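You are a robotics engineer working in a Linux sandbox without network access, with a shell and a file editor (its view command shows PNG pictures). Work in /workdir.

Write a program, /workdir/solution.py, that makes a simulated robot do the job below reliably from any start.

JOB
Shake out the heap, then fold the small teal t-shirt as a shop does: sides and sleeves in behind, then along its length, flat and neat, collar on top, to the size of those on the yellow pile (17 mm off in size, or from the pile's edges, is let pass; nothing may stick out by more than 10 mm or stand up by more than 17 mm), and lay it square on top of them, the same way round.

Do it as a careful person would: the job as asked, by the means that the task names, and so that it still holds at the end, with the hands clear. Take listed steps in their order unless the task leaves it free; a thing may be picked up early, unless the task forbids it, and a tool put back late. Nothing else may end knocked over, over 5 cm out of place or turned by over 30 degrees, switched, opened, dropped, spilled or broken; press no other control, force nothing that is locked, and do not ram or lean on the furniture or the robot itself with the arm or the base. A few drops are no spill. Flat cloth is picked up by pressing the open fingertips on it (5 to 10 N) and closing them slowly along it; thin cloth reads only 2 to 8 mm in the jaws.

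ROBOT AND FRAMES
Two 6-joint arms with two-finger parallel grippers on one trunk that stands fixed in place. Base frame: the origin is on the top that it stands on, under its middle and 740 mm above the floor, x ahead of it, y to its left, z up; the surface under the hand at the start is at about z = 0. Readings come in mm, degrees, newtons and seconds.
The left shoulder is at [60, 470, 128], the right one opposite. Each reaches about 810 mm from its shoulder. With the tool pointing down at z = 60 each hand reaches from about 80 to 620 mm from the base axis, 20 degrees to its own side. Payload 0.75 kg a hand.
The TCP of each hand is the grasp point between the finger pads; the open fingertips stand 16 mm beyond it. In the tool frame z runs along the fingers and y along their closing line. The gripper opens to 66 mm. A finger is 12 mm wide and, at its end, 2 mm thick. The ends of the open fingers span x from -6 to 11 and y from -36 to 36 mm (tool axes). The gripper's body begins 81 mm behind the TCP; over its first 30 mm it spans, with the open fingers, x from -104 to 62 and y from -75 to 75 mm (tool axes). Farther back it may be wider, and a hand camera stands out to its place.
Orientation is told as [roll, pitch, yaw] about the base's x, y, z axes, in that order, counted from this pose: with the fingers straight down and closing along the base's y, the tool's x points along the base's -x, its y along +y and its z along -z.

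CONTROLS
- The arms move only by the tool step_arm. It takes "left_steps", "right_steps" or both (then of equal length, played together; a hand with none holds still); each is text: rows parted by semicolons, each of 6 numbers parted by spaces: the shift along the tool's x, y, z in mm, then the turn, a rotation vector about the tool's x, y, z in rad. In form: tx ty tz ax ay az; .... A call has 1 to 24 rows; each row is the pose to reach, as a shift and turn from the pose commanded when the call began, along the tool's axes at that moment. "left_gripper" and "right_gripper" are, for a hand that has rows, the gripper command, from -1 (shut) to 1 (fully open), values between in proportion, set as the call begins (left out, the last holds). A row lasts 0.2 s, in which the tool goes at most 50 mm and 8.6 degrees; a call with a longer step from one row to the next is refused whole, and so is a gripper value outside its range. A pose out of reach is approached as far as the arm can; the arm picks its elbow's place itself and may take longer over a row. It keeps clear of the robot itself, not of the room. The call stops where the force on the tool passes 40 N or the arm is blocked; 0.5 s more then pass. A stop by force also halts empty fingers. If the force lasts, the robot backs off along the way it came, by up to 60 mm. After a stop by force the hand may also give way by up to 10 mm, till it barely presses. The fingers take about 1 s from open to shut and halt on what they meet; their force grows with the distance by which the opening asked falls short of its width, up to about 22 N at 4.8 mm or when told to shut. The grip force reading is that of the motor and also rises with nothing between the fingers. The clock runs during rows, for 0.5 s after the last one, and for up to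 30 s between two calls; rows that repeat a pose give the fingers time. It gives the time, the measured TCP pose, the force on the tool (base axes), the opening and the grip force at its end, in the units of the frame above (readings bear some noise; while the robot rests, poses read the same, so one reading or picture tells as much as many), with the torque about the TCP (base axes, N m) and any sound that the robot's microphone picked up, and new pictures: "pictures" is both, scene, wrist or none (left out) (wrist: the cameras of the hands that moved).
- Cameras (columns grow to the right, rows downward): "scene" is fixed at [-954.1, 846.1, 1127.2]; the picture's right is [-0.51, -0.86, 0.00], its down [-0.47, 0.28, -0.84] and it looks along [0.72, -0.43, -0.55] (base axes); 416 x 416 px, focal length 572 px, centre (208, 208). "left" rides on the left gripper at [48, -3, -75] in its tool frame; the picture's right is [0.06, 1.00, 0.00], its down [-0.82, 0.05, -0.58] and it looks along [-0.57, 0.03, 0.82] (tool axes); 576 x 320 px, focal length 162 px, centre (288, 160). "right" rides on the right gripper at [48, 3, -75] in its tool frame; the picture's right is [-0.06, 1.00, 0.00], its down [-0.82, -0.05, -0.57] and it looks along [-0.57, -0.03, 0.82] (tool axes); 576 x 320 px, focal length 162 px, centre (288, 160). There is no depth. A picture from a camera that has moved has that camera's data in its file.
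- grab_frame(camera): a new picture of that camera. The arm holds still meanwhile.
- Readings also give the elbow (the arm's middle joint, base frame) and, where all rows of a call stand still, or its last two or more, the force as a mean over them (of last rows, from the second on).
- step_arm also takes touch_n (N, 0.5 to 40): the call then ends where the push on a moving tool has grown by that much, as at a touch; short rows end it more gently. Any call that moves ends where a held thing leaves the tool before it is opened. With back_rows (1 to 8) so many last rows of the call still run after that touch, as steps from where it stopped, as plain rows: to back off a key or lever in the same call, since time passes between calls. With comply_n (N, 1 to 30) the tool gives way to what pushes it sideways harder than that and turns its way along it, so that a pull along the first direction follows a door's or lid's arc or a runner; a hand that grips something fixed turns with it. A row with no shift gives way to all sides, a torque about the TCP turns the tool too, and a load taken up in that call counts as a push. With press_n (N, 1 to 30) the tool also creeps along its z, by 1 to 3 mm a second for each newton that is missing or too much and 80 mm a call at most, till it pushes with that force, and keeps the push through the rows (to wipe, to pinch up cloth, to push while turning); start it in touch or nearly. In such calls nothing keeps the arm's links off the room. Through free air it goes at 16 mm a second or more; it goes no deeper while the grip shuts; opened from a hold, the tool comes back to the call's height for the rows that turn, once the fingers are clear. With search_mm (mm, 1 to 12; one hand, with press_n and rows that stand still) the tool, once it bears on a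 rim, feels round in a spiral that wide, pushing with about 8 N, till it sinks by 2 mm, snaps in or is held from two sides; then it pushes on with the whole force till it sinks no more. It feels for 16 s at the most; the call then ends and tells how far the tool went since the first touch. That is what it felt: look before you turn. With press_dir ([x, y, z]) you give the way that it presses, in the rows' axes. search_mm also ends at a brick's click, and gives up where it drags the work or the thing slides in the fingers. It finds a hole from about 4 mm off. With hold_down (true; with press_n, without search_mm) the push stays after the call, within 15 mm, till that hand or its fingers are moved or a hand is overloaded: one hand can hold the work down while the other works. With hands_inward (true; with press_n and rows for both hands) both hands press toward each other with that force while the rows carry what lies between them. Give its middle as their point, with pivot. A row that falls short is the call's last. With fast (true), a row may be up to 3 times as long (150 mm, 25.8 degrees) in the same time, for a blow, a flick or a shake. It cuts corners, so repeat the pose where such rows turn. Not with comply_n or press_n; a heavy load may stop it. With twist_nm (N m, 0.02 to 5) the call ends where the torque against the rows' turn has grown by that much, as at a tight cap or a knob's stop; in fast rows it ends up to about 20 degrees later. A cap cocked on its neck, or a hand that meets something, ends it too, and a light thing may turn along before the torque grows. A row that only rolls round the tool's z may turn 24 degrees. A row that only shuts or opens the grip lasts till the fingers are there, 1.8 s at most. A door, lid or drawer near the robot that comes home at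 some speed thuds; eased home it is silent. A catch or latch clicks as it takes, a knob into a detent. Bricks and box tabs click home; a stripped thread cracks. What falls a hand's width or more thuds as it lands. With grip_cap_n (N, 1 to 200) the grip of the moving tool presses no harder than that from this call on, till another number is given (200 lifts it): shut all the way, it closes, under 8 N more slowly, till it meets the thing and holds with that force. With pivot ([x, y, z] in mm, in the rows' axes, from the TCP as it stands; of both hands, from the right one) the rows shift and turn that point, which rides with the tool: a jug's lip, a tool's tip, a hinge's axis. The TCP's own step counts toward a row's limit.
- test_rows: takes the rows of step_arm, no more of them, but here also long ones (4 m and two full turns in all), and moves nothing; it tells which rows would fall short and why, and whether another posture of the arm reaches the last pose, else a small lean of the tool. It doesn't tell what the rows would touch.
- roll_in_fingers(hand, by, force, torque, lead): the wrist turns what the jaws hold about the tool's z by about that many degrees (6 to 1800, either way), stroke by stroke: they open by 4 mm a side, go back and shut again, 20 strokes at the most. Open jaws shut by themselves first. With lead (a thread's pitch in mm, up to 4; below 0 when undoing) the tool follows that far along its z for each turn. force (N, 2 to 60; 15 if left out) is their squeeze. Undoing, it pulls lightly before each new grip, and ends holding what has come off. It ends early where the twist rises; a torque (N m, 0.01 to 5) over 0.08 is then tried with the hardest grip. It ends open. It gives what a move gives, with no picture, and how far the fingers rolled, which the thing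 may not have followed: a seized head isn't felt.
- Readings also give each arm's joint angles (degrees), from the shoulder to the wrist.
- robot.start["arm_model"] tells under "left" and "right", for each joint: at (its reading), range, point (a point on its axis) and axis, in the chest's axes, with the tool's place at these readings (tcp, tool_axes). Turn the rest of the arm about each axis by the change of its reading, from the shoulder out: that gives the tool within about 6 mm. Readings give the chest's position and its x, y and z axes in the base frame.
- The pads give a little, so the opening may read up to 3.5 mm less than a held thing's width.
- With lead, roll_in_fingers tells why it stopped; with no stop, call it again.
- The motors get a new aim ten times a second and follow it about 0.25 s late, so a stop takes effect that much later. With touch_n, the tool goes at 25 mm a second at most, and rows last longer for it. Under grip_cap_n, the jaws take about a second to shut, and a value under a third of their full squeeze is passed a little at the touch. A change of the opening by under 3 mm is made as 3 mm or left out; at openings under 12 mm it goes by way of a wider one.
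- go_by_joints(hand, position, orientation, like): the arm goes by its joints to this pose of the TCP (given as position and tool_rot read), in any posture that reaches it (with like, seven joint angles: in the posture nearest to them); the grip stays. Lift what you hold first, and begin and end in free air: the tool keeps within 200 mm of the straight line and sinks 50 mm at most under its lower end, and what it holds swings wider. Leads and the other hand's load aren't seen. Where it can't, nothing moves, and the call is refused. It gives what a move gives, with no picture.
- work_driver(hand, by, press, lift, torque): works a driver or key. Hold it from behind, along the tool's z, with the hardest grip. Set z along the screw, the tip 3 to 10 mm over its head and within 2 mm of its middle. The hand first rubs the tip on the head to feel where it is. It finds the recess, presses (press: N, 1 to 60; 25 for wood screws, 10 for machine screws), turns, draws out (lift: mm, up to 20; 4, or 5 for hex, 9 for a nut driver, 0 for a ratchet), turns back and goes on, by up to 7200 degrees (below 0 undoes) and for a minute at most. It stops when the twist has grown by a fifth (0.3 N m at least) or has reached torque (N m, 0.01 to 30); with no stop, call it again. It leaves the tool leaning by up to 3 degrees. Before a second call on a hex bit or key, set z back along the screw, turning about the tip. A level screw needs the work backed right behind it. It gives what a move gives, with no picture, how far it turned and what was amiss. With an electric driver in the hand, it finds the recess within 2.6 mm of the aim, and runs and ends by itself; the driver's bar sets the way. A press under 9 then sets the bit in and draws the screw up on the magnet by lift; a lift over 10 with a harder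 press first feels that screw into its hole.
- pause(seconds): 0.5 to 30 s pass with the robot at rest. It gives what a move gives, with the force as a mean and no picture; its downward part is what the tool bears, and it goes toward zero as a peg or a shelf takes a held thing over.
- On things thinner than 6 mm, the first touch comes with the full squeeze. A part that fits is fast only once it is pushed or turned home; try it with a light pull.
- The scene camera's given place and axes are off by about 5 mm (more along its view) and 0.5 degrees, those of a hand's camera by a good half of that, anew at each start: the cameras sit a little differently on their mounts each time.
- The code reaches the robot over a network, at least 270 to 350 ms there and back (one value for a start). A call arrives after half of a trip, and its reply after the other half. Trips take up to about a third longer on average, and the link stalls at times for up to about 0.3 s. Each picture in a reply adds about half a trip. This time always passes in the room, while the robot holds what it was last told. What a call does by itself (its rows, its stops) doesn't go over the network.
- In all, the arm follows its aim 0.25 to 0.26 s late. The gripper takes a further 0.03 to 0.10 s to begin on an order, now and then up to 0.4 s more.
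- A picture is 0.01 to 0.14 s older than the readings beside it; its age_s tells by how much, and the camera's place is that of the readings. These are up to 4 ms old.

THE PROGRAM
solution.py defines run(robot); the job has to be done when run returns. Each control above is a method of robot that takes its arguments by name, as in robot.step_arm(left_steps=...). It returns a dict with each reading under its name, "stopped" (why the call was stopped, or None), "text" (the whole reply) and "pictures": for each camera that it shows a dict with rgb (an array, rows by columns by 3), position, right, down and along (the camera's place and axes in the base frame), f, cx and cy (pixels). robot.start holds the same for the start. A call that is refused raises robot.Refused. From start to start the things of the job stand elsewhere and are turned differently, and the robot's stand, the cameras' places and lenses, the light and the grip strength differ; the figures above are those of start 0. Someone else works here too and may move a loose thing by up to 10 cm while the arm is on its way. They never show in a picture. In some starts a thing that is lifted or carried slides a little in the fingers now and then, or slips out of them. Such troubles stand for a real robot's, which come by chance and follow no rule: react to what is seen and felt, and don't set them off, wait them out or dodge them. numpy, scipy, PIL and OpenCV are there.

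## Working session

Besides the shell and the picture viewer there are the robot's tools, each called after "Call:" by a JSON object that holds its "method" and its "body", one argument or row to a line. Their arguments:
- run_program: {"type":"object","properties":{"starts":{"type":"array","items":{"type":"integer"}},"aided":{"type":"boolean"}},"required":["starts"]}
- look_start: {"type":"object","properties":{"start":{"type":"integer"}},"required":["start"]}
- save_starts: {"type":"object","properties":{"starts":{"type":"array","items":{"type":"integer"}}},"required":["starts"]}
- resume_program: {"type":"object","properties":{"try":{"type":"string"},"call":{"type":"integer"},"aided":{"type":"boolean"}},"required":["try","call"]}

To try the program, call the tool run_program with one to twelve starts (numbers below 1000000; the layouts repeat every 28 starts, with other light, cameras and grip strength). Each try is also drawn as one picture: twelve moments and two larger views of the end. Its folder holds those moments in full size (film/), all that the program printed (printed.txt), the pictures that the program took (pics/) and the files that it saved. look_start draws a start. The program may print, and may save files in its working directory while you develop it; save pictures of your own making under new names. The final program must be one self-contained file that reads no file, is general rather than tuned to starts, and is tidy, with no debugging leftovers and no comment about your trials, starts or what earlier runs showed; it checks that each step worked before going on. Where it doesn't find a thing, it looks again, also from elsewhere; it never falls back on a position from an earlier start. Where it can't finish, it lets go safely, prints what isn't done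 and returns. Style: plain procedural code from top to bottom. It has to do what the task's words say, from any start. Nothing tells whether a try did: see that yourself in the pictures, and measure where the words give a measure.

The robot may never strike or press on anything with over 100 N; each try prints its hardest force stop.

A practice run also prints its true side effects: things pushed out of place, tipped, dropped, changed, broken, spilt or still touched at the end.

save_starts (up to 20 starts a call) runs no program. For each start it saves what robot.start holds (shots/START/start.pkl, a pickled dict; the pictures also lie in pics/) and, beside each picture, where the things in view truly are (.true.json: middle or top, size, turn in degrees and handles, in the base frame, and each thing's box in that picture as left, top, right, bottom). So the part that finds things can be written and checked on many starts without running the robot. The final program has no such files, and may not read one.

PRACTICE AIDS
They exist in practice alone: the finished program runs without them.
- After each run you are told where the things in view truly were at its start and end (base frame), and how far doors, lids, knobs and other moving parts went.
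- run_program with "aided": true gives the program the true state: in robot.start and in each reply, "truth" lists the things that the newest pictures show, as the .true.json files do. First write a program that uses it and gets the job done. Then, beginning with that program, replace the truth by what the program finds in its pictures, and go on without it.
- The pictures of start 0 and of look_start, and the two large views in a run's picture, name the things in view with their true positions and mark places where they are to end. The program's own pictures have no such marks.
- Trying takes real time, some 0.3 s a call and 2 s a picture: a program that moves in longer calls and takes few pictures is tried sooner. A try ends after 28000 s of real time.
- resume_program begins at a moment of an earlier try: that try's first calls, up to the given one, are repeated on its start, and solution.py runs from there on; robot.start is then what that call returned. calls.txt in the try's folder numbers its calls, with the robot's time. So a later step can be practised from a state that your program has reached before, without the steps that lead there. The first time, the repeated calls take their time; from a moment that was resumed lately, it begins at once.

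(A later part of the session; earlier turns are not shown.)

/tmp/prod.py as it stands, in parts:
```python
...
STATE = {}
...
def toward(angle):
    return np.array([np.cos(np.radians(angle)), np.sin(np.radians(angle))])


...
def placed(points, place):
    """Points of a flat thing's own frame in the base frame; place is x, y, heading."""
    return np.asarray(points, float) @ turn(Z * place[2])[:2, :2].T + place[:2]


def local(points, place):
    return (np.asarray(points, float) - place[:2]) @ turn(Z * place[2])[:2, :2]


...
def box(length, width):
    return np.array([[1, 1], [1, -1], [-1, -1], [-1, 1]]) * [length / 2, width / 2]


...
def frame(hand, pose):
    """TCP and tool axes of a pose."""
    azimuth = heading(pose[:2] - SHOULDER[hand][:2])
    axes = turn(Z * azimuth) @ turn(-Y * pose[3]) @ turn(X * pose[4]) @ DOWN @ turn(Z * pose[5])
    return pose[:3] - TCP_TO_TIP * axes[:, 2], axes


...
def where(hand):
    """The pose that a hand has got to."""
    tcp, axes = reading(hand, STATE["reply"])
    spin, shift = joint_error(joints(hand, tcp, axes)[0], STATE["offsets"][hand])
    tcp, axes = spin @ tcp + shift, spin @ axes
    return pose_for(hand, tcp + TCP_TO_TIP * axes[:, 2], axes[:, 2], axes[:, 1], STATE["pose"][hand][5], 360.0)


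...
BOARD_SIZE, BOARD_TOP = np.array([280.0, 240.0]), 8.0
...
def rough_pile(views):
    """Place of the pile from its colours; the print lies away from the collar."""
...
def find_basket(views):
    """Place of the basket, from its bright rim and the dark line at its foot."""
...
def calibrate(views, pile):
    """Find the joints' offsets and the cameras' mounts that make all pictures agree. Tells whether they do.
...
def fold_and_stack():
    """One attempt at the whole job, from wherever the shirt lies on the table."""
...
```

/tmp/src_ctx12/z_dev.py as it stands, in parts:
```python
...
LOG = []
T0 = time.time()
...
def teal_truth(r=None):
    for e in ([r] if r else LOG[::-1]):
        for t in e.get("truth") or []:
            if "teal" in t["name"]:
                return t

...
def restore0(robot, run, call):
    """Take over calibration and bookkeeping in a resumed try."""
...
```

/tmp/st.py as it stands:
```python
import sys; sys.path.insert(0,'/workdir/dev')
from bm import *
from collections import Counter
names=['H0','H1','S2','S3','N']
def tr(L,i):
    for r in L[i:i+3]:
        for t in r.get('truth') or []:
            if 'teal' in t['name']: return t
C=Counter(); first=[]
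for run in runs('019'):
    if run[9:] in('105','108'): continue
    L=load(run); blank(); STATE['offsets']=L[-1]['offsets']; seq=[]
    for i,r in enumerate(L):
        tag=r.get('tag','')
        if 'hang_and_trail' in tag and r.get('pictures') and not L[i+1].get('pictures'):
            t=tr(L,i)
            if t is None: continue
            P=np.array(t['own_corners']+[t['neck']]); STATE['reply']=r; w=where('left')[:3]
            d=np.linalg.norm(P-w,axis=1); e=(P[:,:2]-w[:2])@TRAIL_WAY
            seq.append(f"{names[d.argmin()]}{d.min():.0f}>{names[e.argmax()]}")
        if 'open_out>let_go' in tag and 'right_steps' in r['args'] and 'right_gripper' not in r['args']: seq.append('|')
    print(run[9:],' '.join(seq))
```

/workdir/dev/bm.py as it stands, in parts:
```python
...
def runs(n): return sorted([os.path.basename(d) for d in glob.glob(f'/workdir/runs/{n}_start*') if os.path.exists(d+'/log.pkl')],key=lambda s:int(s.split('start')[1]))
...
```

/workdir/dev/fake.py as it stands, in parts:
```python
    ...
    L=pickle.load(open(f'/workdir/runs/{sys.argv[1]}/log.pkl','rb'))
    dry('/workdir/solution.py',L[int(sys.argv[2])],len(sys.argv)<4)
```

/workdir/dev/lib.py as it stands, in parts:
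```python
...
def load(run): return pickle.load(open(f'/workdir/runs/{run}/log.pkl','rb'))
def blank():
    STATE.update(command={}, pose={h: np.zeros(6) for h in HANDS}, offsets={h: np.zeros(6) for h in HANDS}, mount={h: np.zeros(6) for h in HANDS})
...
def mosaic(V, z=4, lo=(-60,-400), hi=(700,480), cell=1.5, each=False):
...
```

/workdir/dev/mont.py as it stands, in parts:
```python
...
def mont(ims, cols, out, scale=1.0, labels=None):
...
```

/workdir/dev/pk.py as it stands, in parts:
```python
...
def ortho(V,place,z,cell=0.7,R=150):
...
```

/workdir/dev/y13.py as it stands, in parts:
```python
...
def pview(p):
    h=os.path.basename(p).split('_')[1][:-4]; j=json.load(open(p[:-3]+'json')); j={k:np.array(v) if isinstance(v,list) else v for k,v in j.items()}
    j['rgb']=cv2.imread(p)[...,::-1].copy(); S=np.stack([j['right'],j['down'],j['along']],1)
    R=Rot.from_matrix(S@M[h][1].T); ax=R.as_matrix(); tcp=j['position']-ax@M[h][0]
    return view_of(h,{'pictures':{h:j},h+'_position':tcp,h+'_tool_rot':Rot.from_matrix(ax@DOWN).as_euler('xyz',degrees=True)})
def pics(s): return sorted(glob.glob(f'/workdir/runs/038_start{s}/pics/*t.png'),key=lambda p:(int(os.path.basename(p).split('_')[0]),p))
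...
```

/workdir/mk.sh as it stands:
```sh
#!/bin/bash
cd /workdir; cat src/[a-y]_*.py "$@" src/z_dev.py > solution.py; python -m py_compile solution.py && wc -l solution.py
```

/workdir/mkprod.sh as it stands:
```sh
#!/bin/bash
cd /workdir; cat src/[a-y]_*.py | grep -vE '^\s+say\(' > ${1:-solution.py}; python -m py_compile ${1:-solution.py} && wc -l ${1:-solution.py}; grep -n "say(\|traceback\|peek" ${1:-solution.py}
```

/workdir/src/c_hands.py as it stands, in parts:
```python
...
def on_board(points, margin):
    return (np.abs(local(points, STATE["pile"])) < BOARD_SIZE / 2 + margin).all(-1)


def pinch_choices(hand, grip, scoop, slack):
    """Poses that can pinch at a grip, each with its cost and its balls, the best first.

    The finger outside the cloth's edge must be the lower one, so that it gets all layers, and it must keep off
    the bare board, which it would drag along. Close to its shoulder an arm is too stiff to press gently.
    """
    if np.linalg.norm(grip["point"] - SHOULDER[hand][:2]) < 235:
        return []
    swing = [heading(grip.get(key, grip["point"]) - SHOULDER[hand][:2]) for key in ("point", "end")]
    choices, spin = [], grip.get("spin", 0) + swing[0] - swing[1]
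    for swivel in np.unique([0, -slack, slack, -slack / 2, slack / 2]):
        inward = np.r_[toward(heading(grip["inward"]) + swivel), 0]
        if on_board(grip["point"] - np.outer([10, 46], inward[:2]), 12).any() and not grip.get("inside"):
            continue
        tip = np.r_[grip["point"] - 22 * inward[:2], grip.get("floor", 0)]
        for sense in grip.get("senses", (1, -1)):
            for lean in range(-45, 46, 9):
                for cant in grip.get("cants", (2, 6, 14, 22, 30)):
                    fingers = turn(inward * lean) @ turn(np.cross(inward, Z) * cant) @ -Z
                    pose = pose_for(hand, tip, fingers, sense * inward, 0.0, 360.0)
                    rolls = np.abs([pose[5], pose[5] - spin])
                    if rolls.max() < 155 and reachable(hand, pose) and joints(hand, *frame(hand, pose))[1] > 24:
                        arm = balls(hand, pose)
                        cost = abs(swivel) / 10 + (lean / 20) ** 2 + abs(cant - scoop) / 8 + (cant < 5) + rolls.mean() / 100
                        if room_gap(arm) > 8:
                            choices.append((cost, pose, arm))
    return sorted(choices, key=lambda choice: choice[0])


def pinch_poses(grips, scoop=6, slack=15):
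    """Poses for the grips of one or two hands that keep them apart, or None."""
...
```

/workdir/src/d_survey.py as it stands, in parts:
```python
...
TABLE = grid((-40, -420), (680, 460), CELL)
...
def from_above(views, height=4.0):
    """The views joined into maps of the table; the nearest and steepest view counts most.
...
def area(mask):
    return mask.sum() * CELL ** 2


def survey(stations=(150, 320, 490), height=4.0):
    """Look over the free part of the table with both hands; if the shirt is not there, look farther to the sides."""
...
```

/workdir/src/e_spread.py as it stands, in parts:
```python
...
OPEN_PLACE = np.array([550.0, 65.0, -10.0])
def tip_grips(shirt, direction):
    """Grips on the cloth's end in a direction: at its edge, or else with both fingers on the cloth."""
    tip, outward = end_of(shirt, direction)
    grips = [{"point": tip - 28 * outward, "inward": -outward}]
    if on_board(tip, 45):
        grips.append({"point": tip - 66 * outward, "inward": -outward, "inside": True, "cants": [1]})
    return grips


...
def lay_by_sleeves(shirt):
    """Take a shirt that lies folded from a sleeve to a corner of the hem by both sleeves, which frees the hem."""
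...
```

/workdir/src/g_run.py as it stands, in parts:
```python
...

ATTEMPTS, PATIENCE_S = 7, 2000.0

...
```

View /workdir/v/a.png

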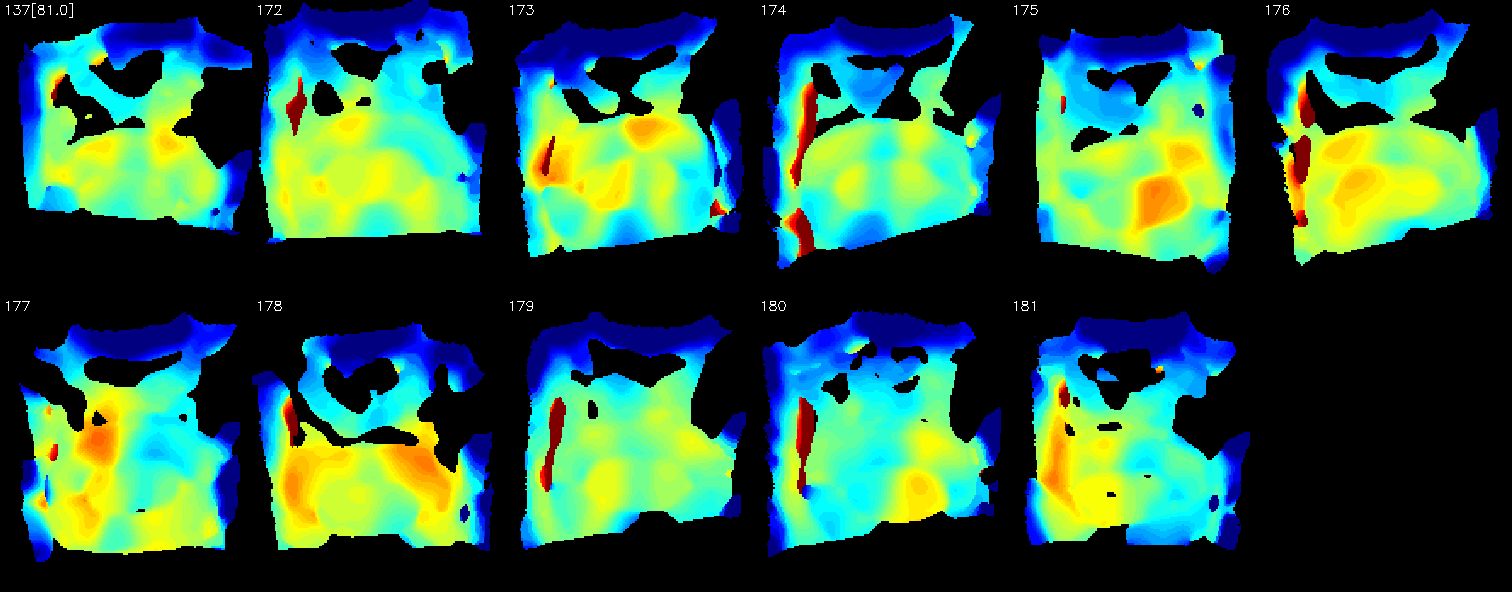

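```bash
cd /workdir/dev; cat > y14.py <<'E'
from y13 import *
s=172; blank(); F=pics(s); V=[pview(p) for p in F[2:14]]; calibrate(V,rough_pile([v for v in V if v['hand']=='right']))
calls=[l.split() for l in open(f'/workdir/runs/038_start{s}/calls.txt')]
print(calls[:3]); print([' '.join(c) for c in calls if len(c)>4][:20])
ims=[];lab=[]; last=None
for p in F[14:]:
    if 'right' not in p: continue
    v=pview(p)
    if v['yellow'].sum()<500 or v['eye'][0]>300: continue
    n=int(os.path.basename(p).split('_')[0])
    if last and n-last<22: continue
    last=n
    ims.append(ortho([v],np.array([190.,-200,0]),8,cell=2.0,R=230)[0]); 
    im,to=ortho([v],np.array([190.,-200,0]),8,cell=2.0,R=230); B=placed(box(280,240),np.array([178.,-231,-7]))-[190,-200]
    cv2.polylines(im,[np.array([to(q) for q in B])],True,(255,0,255),1); ims[-1]=im; lab.append(str(n))
mont(ims,7,'/workdir/v/a.png',1.0,lab)
# collar points of 178
V,pile=pickle.load(open('/tmp/ends.pkl','rb'))[178]
T=[]
for z in (55,65,75,85):
    T.append(np.vstack([ortho([v],np.r_[placed([95,0],pile),pile[2]],z,cell=0.5,R=100)[0][100:300] for v in V]))
cv2.imwrite('/workdir/v/b.png',np.hstack(T))
E
python y14.py
```

```text
[['1', '2.5', 's', 'step_arm'], ['2', '5.8', 's', 'step_arm'], ['3', '9.2', 's', 'step_arm']]
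[]
```

View /workdir/v/a.png

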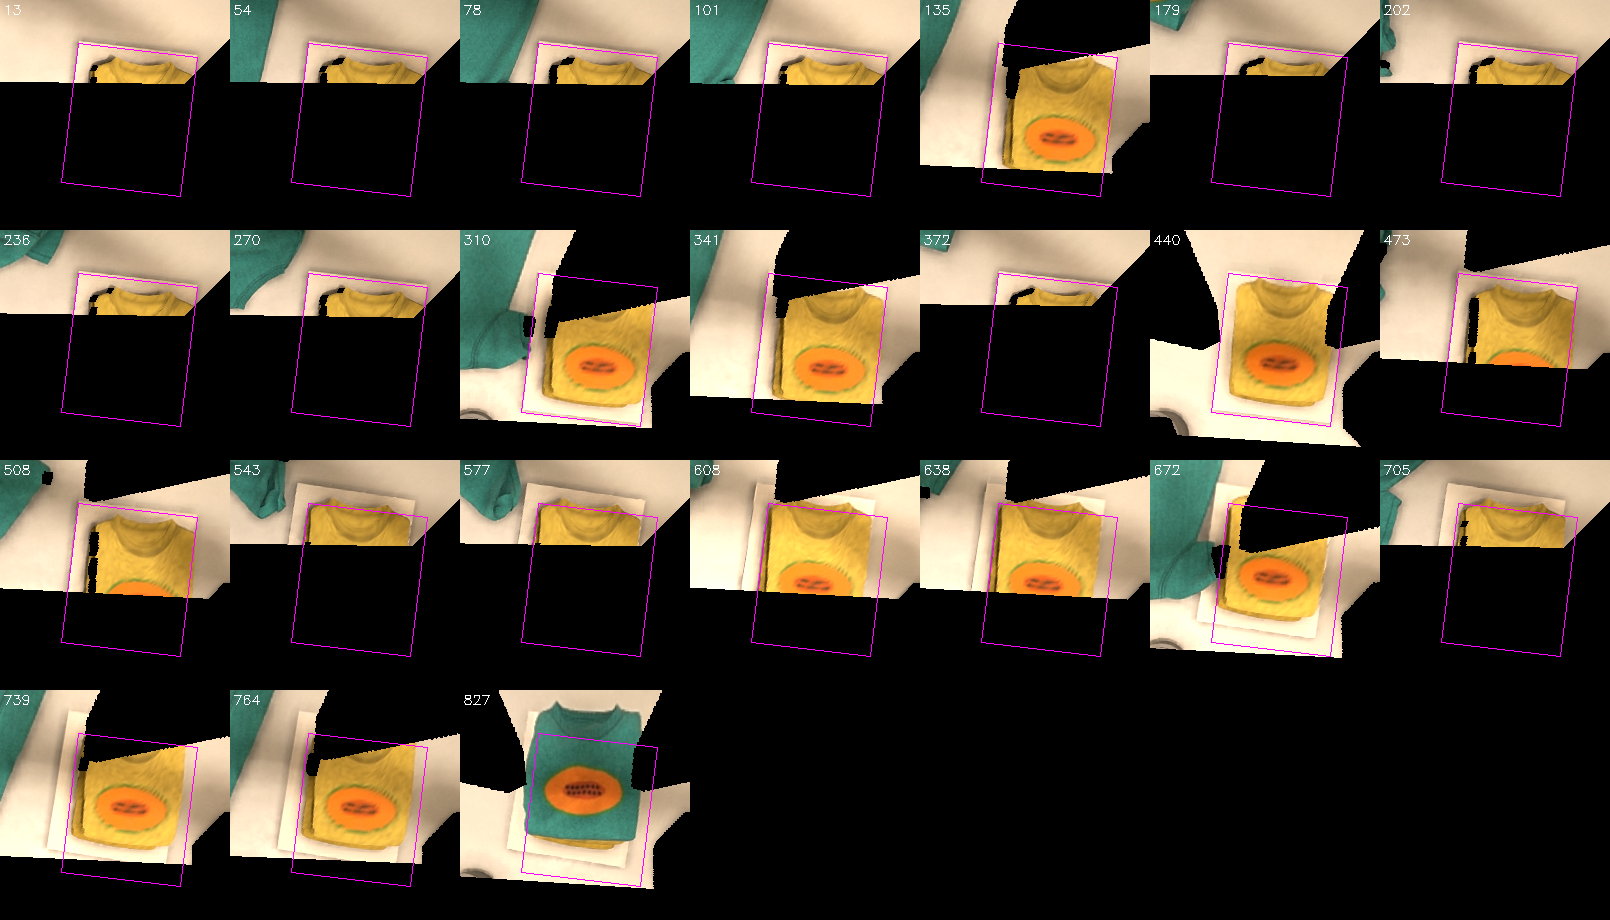

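View /workdir/v/b.png

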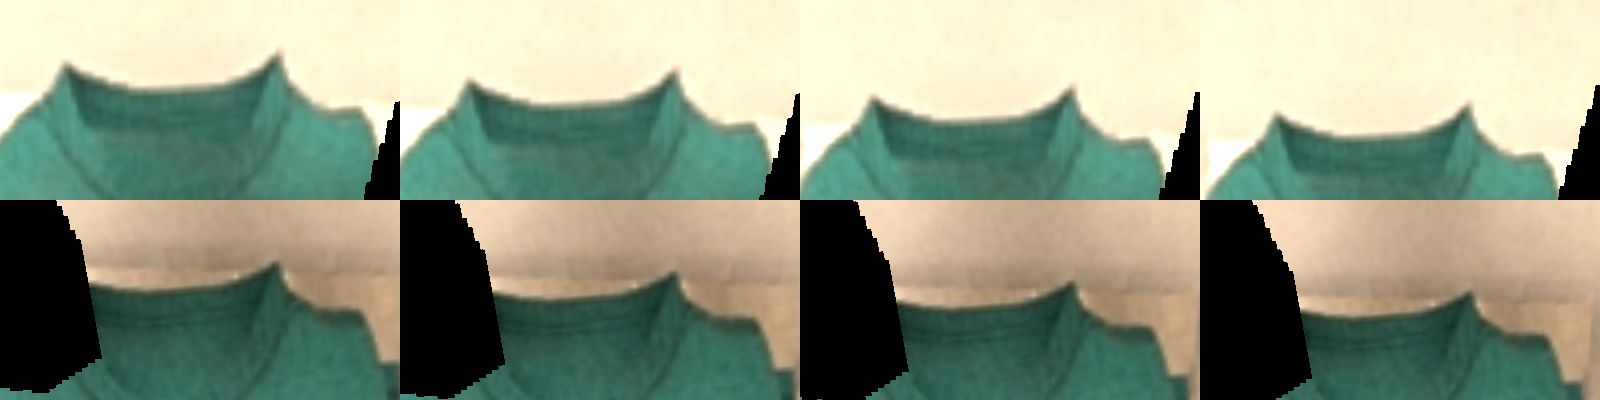

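```bash
cd /workdir/dev; cat > y15.py <<'E'
from y13 import *
s=172; blank(); F=pics(s); V=[pview(p) for p in F[2:14]]; calibrate(V,rough_pile([v for v in V if v['hand']=='right']))
num=lambda p:int(os.path.basename(p).split('_')[0])
G=[]
for p in F:
    if 465<num(p)<580:
        if G and num(p)-num(G[-1][-1])<=2: G[-1].append(p)
        else: G.append([p])
ims=[];lab=[]
for g in G:
    V=[pview(p) for p in g]; im=mosaic(V,cell=2.0,lo=(-40,-420),hi=(680,460)); to=lambda q:(int((458-q[1])/2),int((678-q[0])/2))
    cv2.polylines(im,[np.array([to(q) for q in placed(box(280,240),np.array([178.,-231,-7]))])],True,(255,0,255),1)
    ims.append(im); lab.append(str([num(g[0]),num(g[-1])]))
mont(ims,4,'/workdir/v/a.png',1.0,lab)
E
python y15.py; sed -n 465,505p ../runs/038_start172/calls.txt | awk '{printf "%s:%s ", $1,$2}'
```

```text
465:1084.7 466:1085.8 467:1087.3 468:1091.4 469:1093.8 470:1096.2 471:1101.7 472:1103.6 473:1105.1 474:1106.5 475:1107.9 476:1109.4 477:1111.7 478:1113.3 479:1116.4 480:1120.0 481:1122.3 482:1126.3 483:1128.7 484:1129.7 485:1131.3 486:1135.5 487:1137.9 488:1140.3 489:1144.5 490:1146.4 491:1147.8 492:1149.3 493:1150.7 494:1152.2 495:1153.6 496:1155.9 497:1157.5 498:1160.6 499:1164.3 500:1166.2 501:1170.5 502:1173.2 503:1175.4 504:1177.5 505:1179.3 
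```

View /workdir/v/a.png

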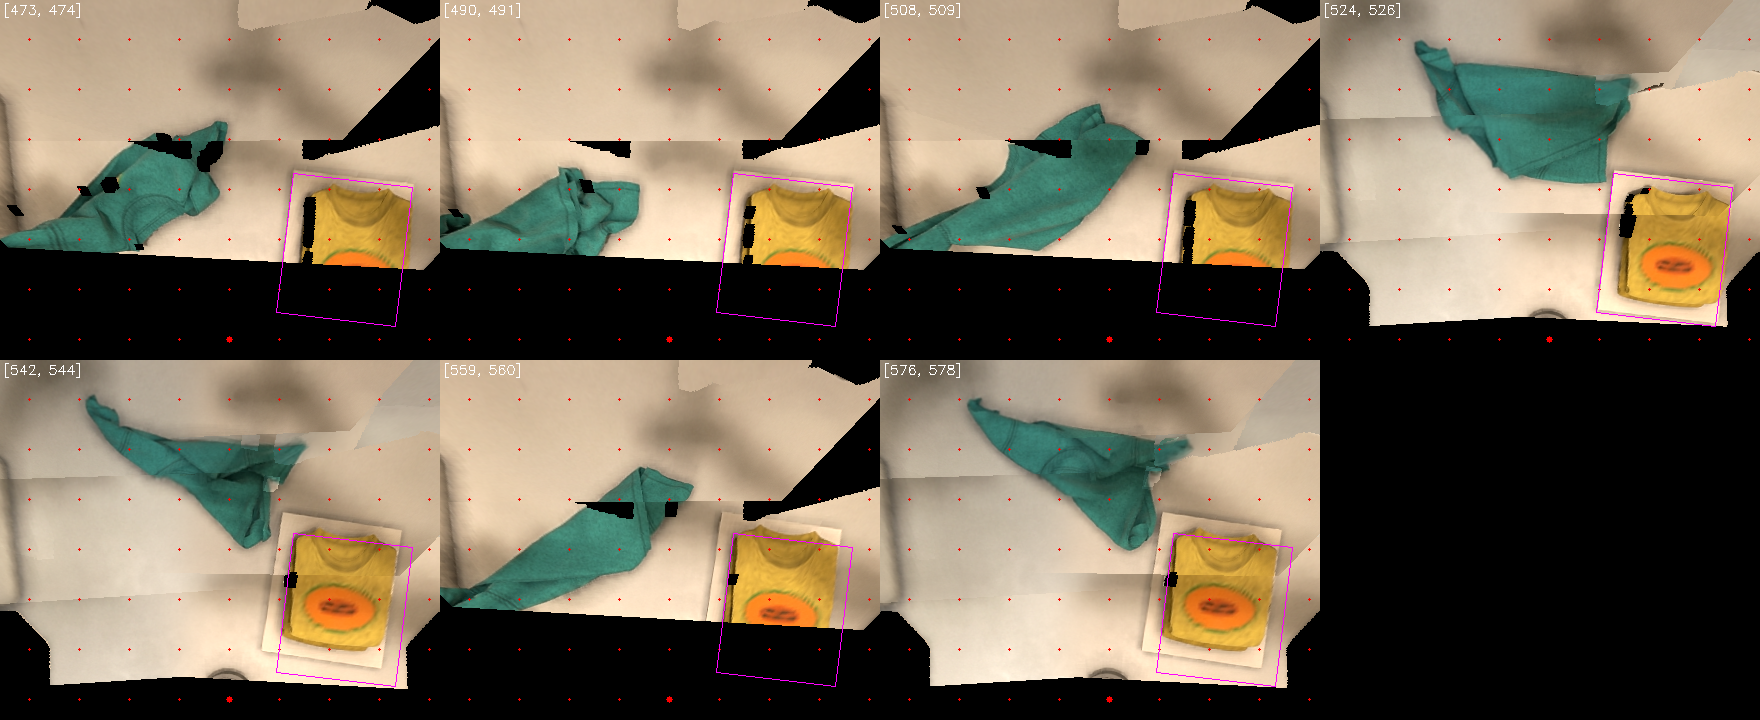

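```bash
cd /workdir/dev; cat > y16.py <<'E'
from y13 import *
import re
s=172; blank(); F=pics(s); V=[pview(p) for p in F[2:14]]; R=[v for v in V if v['hand']=='right']; calibrate(V,rough_pile(R))
STATE['pile']=rough_pile(R); STATE['basket']=find_basket([v for v in V if v['hand']=='left']); print('rough pile',STATE['pile'],'true board 178 -231 -7')
num=lambda p:int(os.path.basename(p).split('_')[0])
for p in F:
    if num(p) in (440,441): pass
V=[pview(p) for p in F if 439<=num(p)<=440]; 
V=[pview(p) for p in F if 524<=num(p)<=526]; shirt=from_above(V)['shirt']
across=max((toward(OPEN_PLACE[2]+a) for a in (45,135)),key=lambda d:np.ptp(TABLE[shirt]@d))
board=np.array([178.,-231,-7])
off=lambda p,b:(np.abs(local(p,b))-BOARD_SIZE/2).round()
for name,pile in (('rough',STATE['pile']),('fine',np.array([173.,-234,-5]))):
  STATE['pile']=pile
  for l in tip_grips(shirt,across):
    for r in tip_grips(shirt,-across):
        P=pinch_poses({'left':l,'right':r},6,40)
        print(name,'area',area(shirt),'inside' in r,r['point'],r['inward'],P and P['right'])
        if P:
            ax=frame('right',P['right'])[1]; c=ax[:2,1]*np.sign(ax[:2,1]@r['inward']); o=r['point']-48*c
            print('    outer finger',o,'off true board',off(o,board),'off believed',off(o,pile))
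print('--- logged pinches near the board')
for run in runs('035')+runs('037'):
    L=load(run); blank(); T=open(f'../runs/{run}/trace.txt').read()
    b=np.array(eval(re.search(r'room (\[[^\]]*\])',T).group(1)))[:3]
    for i,r in enumerate(L):
        if r.get('tag','').endswith('nip') and r['args'].get('right_gripper')==-1 and 'clear' not in r['tag']:
            STATE['offsets']=r['offsets']; STATE['reply']=L[i-1]; w=where('right'); ax=frame('right',w)[1]
            tips=[w[:2]+k*ax[:2,1]*L[i-1]['right_opening']/2 for k in(1,-1)]; d=min(off(t,b).max() for t in tips)
            if d<32: print(run[9:],i,r['tag'][-45:],'finger off board',d,'z',round(w[2]))
E
python y16.py
```

```text
rough pile [ 178. -240.   -4.] true board 178 -231 -7
rough area 72648.0 False [336.5 -90.1] [0.7 0.7] [ 317.  -100.2    0.     5.3   -2.8  -62.2]
    outer finger [ 294.1 -112. ] off true board [-39.  12.] off believed [-33.  16.]
rough area 72648.0 True [362.3 -62.2] [0.7 0.7] [347.4 -78.3   0.    1.   -0.1 -83.5]
    outer finger [329.7 -97.4] off true board [-6. 31.] off believed [ 1. 33.]
fine area 72648.0 False [336.5 -90.1] [0.7 0.7] [ 317.  -100.2    0.     5.3   -2.8  -62.2]
    outer finger [ 294.1 -112. ] off true board [-39.  12.] off believed [-30.  12.]
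fine area 72648.0 True [362.3 -62.2] [0.7 0.7] [347.4 -78.3   0.    1.   -0.1 -83.5]
    outer finger [329.7 -97.4] off true board [-6. 31.] off believed [ 4. 30.]
--- logged pinches near the board
152 83 ck>spread>lay_better>lay_by_sleeves>pinch>nip finger off board 31.0 z 4
152 263 do_job>take_off_pile>pinch>nip finger off board -120.0 z 58
154 46 _stack>spread>lay_better>lay_by_hem>pinch>nip finger off board 21.0 z 7
159 209 do_job>take_off_pile>pinch>nip finger off board -119.0 z 60
160 286 _stack>spread>lay_better>lay_by_hem>pinch>nip finger off board 24.0 z 3
165 107 ck>spread>lay_better>lay_by_sleeves>pinch>nip finger off board 3.0 z 13
166 46 ck>spread>lay_better>lay_by_sleeves>pinch>nip finger off board 2.0 z 13
169 575 _stack>spread>lay_better>lay_by_hem>pinch>nip finger off board 31.0 z 3
```

```bash
cd /workdir; cp -r src /tmp/src_038; python - <<'E'
def sub(f,a,b):
    s=open(f).read(); assert s.count(a)==1,(f,a); open(f,'w').write(s.replace(a,b))
sub('src/c_hands.py','''np.outer([10, 46], inward[:2]), 12).any() and not grip.get("inside"):''','''np.outer([10, 46], inward[:2]), grip.get("margin", 12)).any() and not grip.get("inside"):''')
sub('src/e_spread.py','''    grips = [{"point": tip - 28 * outward, "inward": -outward}]
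    if on_board(tip, 45):''','''    grips = [{"point": tip - 28 * outward, "inward": -outward, "margin": 30}]
    if on_board(tip, 55):''')
sub('src/g_run.py','PATIENCE_S = 7, 2000.0','PATIENCE_S = 8, 3600.0')
E
grep -h "STOP" runs/037_start*/trace.txt | cut -c1-330; for s in 165 166; do grep -n "lay_by_sleeves" runs/037_start$s/trace.txt | head -2 | cut -c1-150; done; cd dev; python y16.py | head -12
```

```text
[304] fold_and_stack>spread>lay_better>lay_by_shoulders>pinch>nip t=706.2 real=4225 l:[240, 288, 5, 9, -6, 67] F[3, -2, 0] o2.2 g34 r:[140, 92, 3, -1, -6, 16] F[-1, -12, 0] o2.2 g33 STOP stopped in row 2 (left hand): the force on the tool passed its limit at 40 N (the readings are from after the stop); the commanded pose is now 
[30] spread>lay_better>open_out>lay_between>shake t=85.5 real=401 l:[218, 276, 273, 8, 0, 19] F[1, -2, 2] o1.8 g24 r:[343, -58, 157, 17, 3, 9] F[-3, -5, -1] o0.0 g19 STOP stopped in row 5 (right hand): the held thing left the tool; the commanded pose is now the measured one
[240] fold_and_stack>spread>lay_better>lay_by_shoulders>pinch>nip t=589.9 real=3773 l:[254, 278, 2, 5, 2, 63] F[1, -1, 0] o24.6 g1 r:[161, -13, 7, 0, -7, 9] F[0, -3, 3] o3.5 g24 STOP stopped in row 2 (left hand): the force on the tool passed its limit at 40 N (the readings are from after the stop); the commanded pose is now the 
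[97] do_job>fold_and_stack>spread>lay_better>lay_by_shoulders t=250.1 real=1351 l:[499, 244, 86, -1, -1, 118] F[5, -2, 2] o2.2 g34 r:[249, 61, 83, 7, -4, 36] F[1, 3, 1] o0.0 g23 STOP stopped in row 4 (right hand): the held thing left the tool; the commanded pose is now the measured one
[175] spread>lay_better>lay_by_sleeves>lay_between>shake t=439.8 real=2740 l:[499, 262, 184, 6, -7, 35] F[-5, 2, -2] o2.2 g33 r:[263, 0, 196, 12, -3, -40] F[0, -3, -1] o2.2 g32 STOP stopped in row 5 (left hand): the force on the tool passed its limit at 40 N (the readings are from after the stop); the commanded pose is now the m
117:[101] fold_and_stack>spread>lay_better>lay_by_sleeves>pinch t=256.3 real=1526 l:[575, 287, 125, 3, -6, 18] F[-10, 3, -4] o47.6 g0 r:[332, -120, 13
118:[102] fold_and_stack>spread>lay_better>lay_by_sleeves>pinch>nip t=258.2 real=1529 l:[579, 291, 29, -2, -6, 19] F[-6, 1, 1] o47.6 g0 r:[329, -121, 
49:[40] fold_and_stack>spread>lay_better>lay_by_sleeves>pinch t=115.1 real=517 l:[597, 259, 127, 12, -10, 37] F[-11, 4, -4] o48.5 g0 r:[310, -95, 128,
50:[41] fold_and_stack>spread>lay_better>lay_by_sleeves>pinch>nip t=116.9 real=520 l:[603, 260, 33, 6, -10, 39] F[-8, 2, 1] o48.5 g0 r:[306, -99, 31, 
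rough pile [ 178. -240.   -4.] true board 178 -231 -7
rough area 72648.0 False [336.5 -90.1] [0.7 0.7] [314.7 -92.9   0.    4.   -4.5 -41.5]
    outer finger [289.2 -96.1] off true board [-46.  27.] off believed [-39.  31.]
rough area 72648.0 True [362.3 -62.2] [0.7 0.7] [347.4 -78.3   0.    1.   -0.1 -83.5]
    outer finger [329.7 -97.4] off true board [-6. 31.] off believed [ 1. 33.]
fine area 72648.0 False [336.5 -90.1] [0.7 0.7] None
fine area 72648.0 True [362.3 -62.2] [0.7 0.7] [347.4 -78.3   0.    1.   -0.1 -83.5]
    outer finger [329.7 -97.4] off true board [-6. 31.] off believed [ 4. 30.]
--- logged pinches near the board
152 83 ck>spread>lay_better>lay_by_sleeves>pinch>nip finger off board 31.0 z 4
152 263 do_job>take_off_pile>pinch>nip finger off board -120.0 z 58
154 46 _stack>spread>lay_better>lay_by_hem>pinch>nip finger off board 21.0 z 7
```

```bash
cd /workdir; cat > dev/t_resume.py <<'E'

def do_job():
    robot = STATE["robot"]
    early = robot.start["t"] < 200
    restore0(robot, "037_start166" if early else "037_start165", 0)
    STATE["aim"] = np.array([0.0, 4.0, 1.0])
    STATE["realcap"] = time.time() - T0 + 2400
    def board():
        for r in LOG[::-1]:
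            for t in r.get("truth") or []:
                if "board" in t["name"]:
                    return t["centre"], t["yaw"]
    shirt = survey()["shirt"]
    print("board before", board())
    lay_by_sleeves(shirt)
    survey()
    print("board after", board())
    if early:
        fold_and_stack()
        print("teal", teal_truth())
E
./mk.sh dev/t_resume.py; sed -n 39,40p runs/037_start166/calls.txt; sed -n 100,101p runs/037_start165/calls.txt
```

```text
1621 solution.py
39 110.1 s step_arm
40 115.1 s step_arm
100 249.9 s step_arm
101 256.3 s step_arm
```

Call:
{"method": "resume_program", "body": {
  "try": "037_start166",
  "call": 39,
  "aided": true
}}

```text
start 166: the program ran to its end; ended at 518 s after 180 calls; force stops 0; side effects: none; picture: runs/039_start166/film.png
truly, at the start (base frame, mm): small teal t-shirt middle [220.0, 182.0, 37.0], its own corners (two of the hem, then the upper outer ends) [[213.0, 249.0, 1.0], [222.0, 191.0, 2.0], [113.0, 148.0, 1.0], [294.0, 237.0, 1.0]], the middle of its top edge [197.0, 139.0, 7.0], 18% lying open; washing basket middle [351.0, 492.0, 45.0], turned 176.0 degrees; folded yellow t-shirt middle [167.0, -223.0, 39.0], turned -82.0 degrees; folded yellow t-shirt middle [167.0, -215.0, 18.0], turned -85.0 degrees; right ironing board middle [164.0, -221.0, 4.0], turned -83.0 degrees
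truly, at the end (base frame, mm): small teal t-shirt middle [153.0, -228.0, 62.0], its own corners (two of the hem, then the upper outer ends) [[219.0, -211.0, 65.0], [246.0, -249.0, 58.0], [197.0, -256.0, 60.0], [120.0, -229.0, 60.0]], the middle of its top edge [268.0, -222.0, 52.0], 28% lying open; washing basket middle [351.0, 492.0, 45.0], turned 176.0 degrees; folded yellow t-shirt middle [156.0, -225.0, 39.0], turned -83.0 degrees; folded yellow t-shirt middle [163.0, -216.0, 18.0], turned -85.0 degrees; right ironing board middle [164.0, -221.0, 4.0], turned -83.0 degrees
board before ([164.0, -221.0, 4.0], -83.0)
board after ([164.0, -221.0, 4.0], -83.0)
The shirt is folded and lies on the pile, within 6 mm of its edges.
teal {'name': 'small teal t-shirt', 'centre': [153.0, -228.0, 62.0], 'corners': [[69.0, -322.0, 62.0], [273.0, -314.0, 67.0], [249.0, -136.0, 64.0], [47.0, -147.0, 57.0]], 'top_z': 84.0, 'own_corners': [[219.0, -211.0, 65.0], [246.0, -249.0, 58.0], [197.0, -256.0, 60.0], [120.0, -229.0, 60.0]], 'lies_open': 0.28, 'neck': [268.0, -222.0, 52.0]}
```

```bash
cd /workdir; ./mkprod.sh; diff runs/038_start172/solution.py solution.py; grep "lay_by_sleeves>pinch>nip" runs/039_start166/trace.txt | cut -c1-200; grep -E "^(laid|folded|MISSED|SETBACK|CAP)" runs/039_start166/trace.txt; cd dev; python - <<'E'
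from pk import *
L=load('039_start166'); blank(); b=np.array([164.,-221,7])
for i,r in enumerate(L):
    if r.get('tag','').endswith('lay_by_sleeves>pinch>nip') and r['args'].get('right_gripper')==-1:
        STATE['offsets']=r['offsets']; STATE['reply']=L[i-1]; w=where('right'); ax=frame('right',w)[1]
        tips=[w[:2]+k*ax[:2,1]*L[i-1]['right_opening']/2 for k in(1,-1)]
        print(i,'finger off board',min((np.abs(local(t,b))-BOARD_SIZE/2).max() for t in tips).round(),'z',round(w[2]))
E
```

```text
1499 solution.py
555c555
<         if on_board(grip["point"] - np.outer([10, 46], inward[:2]), 12).any() and not grip.get("inside"):
---
>         if on_board(grip["point"] - np.outer([10, 46], inward[:2]), grip.get("margin", 12)).any() and not grip.get("inside"):
990,991c990,991
<     grips = [{"point": tip - 28 * outward, "inward": -outward}]
<     if on_board(tip, 45):
---
>     grips = [{"point": tip - 28 * outward, "inward": -outward, "margin": 30}]
>     if on_board(tip, 55):
1412c1412
< ATTEMPTS, PATIENCE_S = 7, 2000.0
---
> ATTEMPTS, PATIENCE_S = 8, 3600.0
[5] do_job>lay_by_sleeves>pinch>nip t=122.2 real=496 l:[600, 259, 28, 5, -11, 40] F[-8, 2, 1] o48.5 g0 r:[312, -100, 31, 6, 3, 66] F[1, 0, 3] o47.7 g0 
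[6] do_job>lay_by_sleeves>pinch>nip t=123.6 real=500 l:[604, 260, 7, 3, -11, 40] F[-13, 4, -1] o48.5 g0 r:[312, -101, 6, 6, 3, 66] F[1, 1, 4] o47.7 g0 
[7] do_job>lay_by_sleeves>pinch>nip t=125.1 real=507 l:[603, 260, 4, 3, -11, 40] F[8, -2, 9] o47.7 g0 r:[312, -101, 5, 6, 3, 66] F[-8, -10, 13] o48.5 g3 
[8] do_job>lay_by_sleeves>pinch>nip t=126.5 real=513 l:[603, 260, 4, 4, -11, 41] F[15, -3, 7] o48.8 g1 r:[315, -95, 5, 5, 3, 66] F[-5, -5, 2] o47.7 g0 
[9] do_job>lay_by_sleeves>pinch>nip t=128.0 real=520 l:[598, 260, 4, 4, -11, 41] F[16, -2, 7] o48.8 g2 r:[315, -94, 5, 6, 3, 66] F[-6, -8, 14] o48.5 g2 
[10] do_job>lay_by_sleeves>pinch>nip t=130.2 real=533 l:[574, 246, 4, 4, -11, 40] F[10, -1, 9] o2.6 g33 r:[326, -70, 5, 7, 3, 66] F[-4, -6, 7] o3.0 g34 
MISSED right
folded [212.8, 185.9] print 6700.0 juts 6.0
laid [-4.2, -4.3, 0.9] [212.9, 188.8] wanted [217.4, 187.7] edges [[-0.8, -5.9], [-2.6, -4.4]] juts 5.8
10 finger off board 19.0 z 5
```

View /workdir/runs/039_start166/film.png

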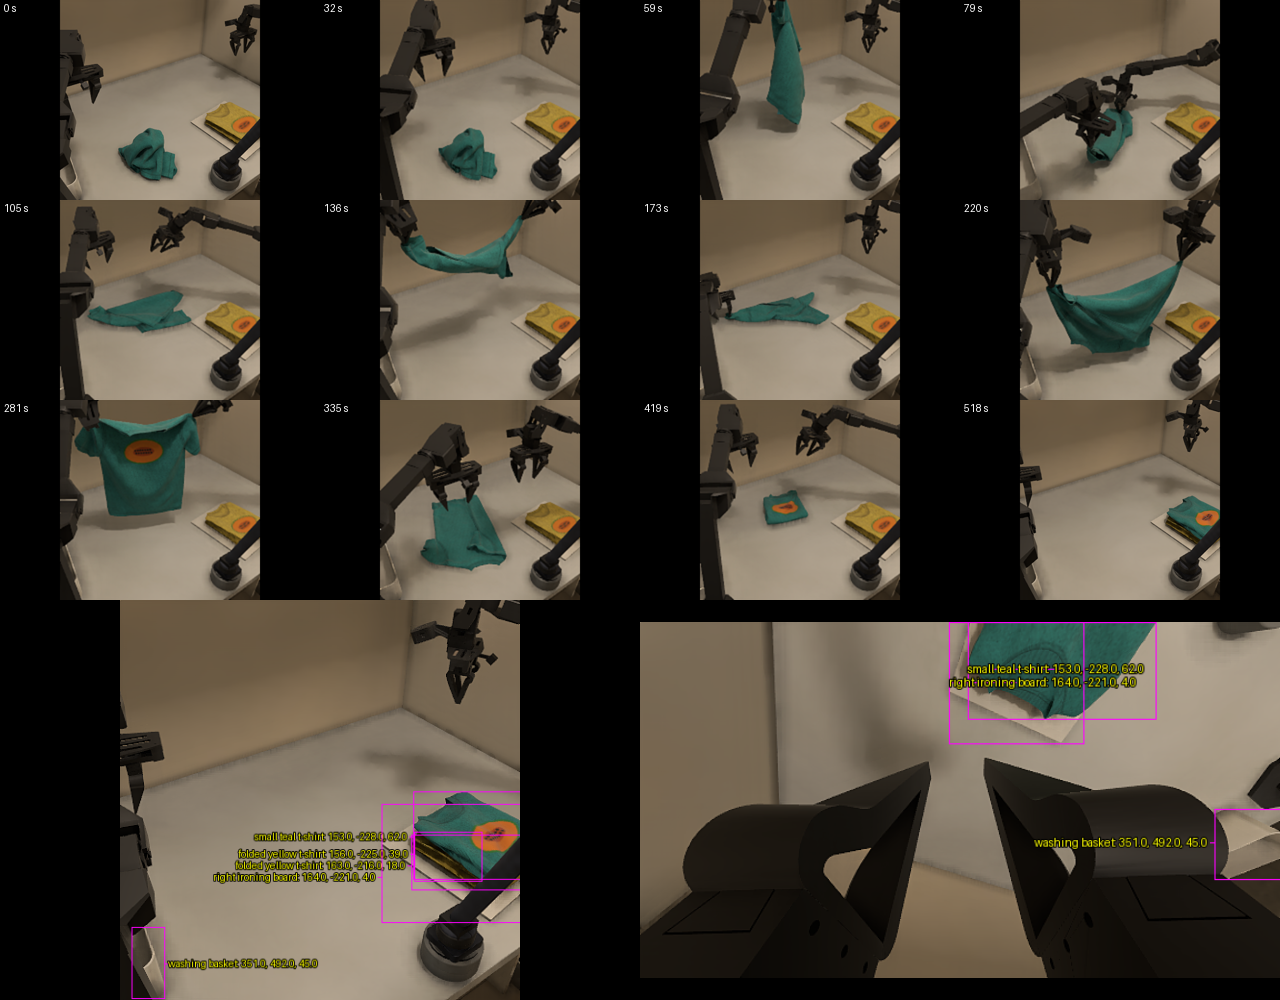

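```bash
cd /workdir; cp solution.py dev/prod_final.py
(cat solution.py dev/dryF.py; echo; echo 'def say(*a): pass') > /tmp/final_dry.py
sed "s#/workdir/solution.py#/tmp/final_dry.py#" dev/fake.py > /tmp/fake_final.py
for k in 4 22; do (OMP_NUM_THREADS=1 FULL=1 REDO=1 MISS=left LAY=$k python /tmp/fake_final.py 015_start1 0 > /tmp/final_$k.txt 2>&1 &) ; done; sleep 5; while pgrep -f fake_final.py >/dev/null; do sleep 2; done; cat /tmp/final_4.txt /tmp/final_22.txt
cmp solution.py dev/prod_final.py && python -m py_compile solution.py && echo "final file in place"
grep -nE "say\(|open\(|pickle|truth|traceback|/workdir|import " solution.py
```

```text
Beginning again, since the pile has shifted under the shirt.
The shirt is folded and lies on the pile, within 4 mm of its edges.

Beginning again, since the pile has shifted under the shirt.
The shirt is folded and lies on the pile, within 4 mm of its edges.

final file in place
6:import cv2
7:import numpy as np
8:from scipy.ndimage import map_coordinates
9:from scipy.optimize import least_squares
```

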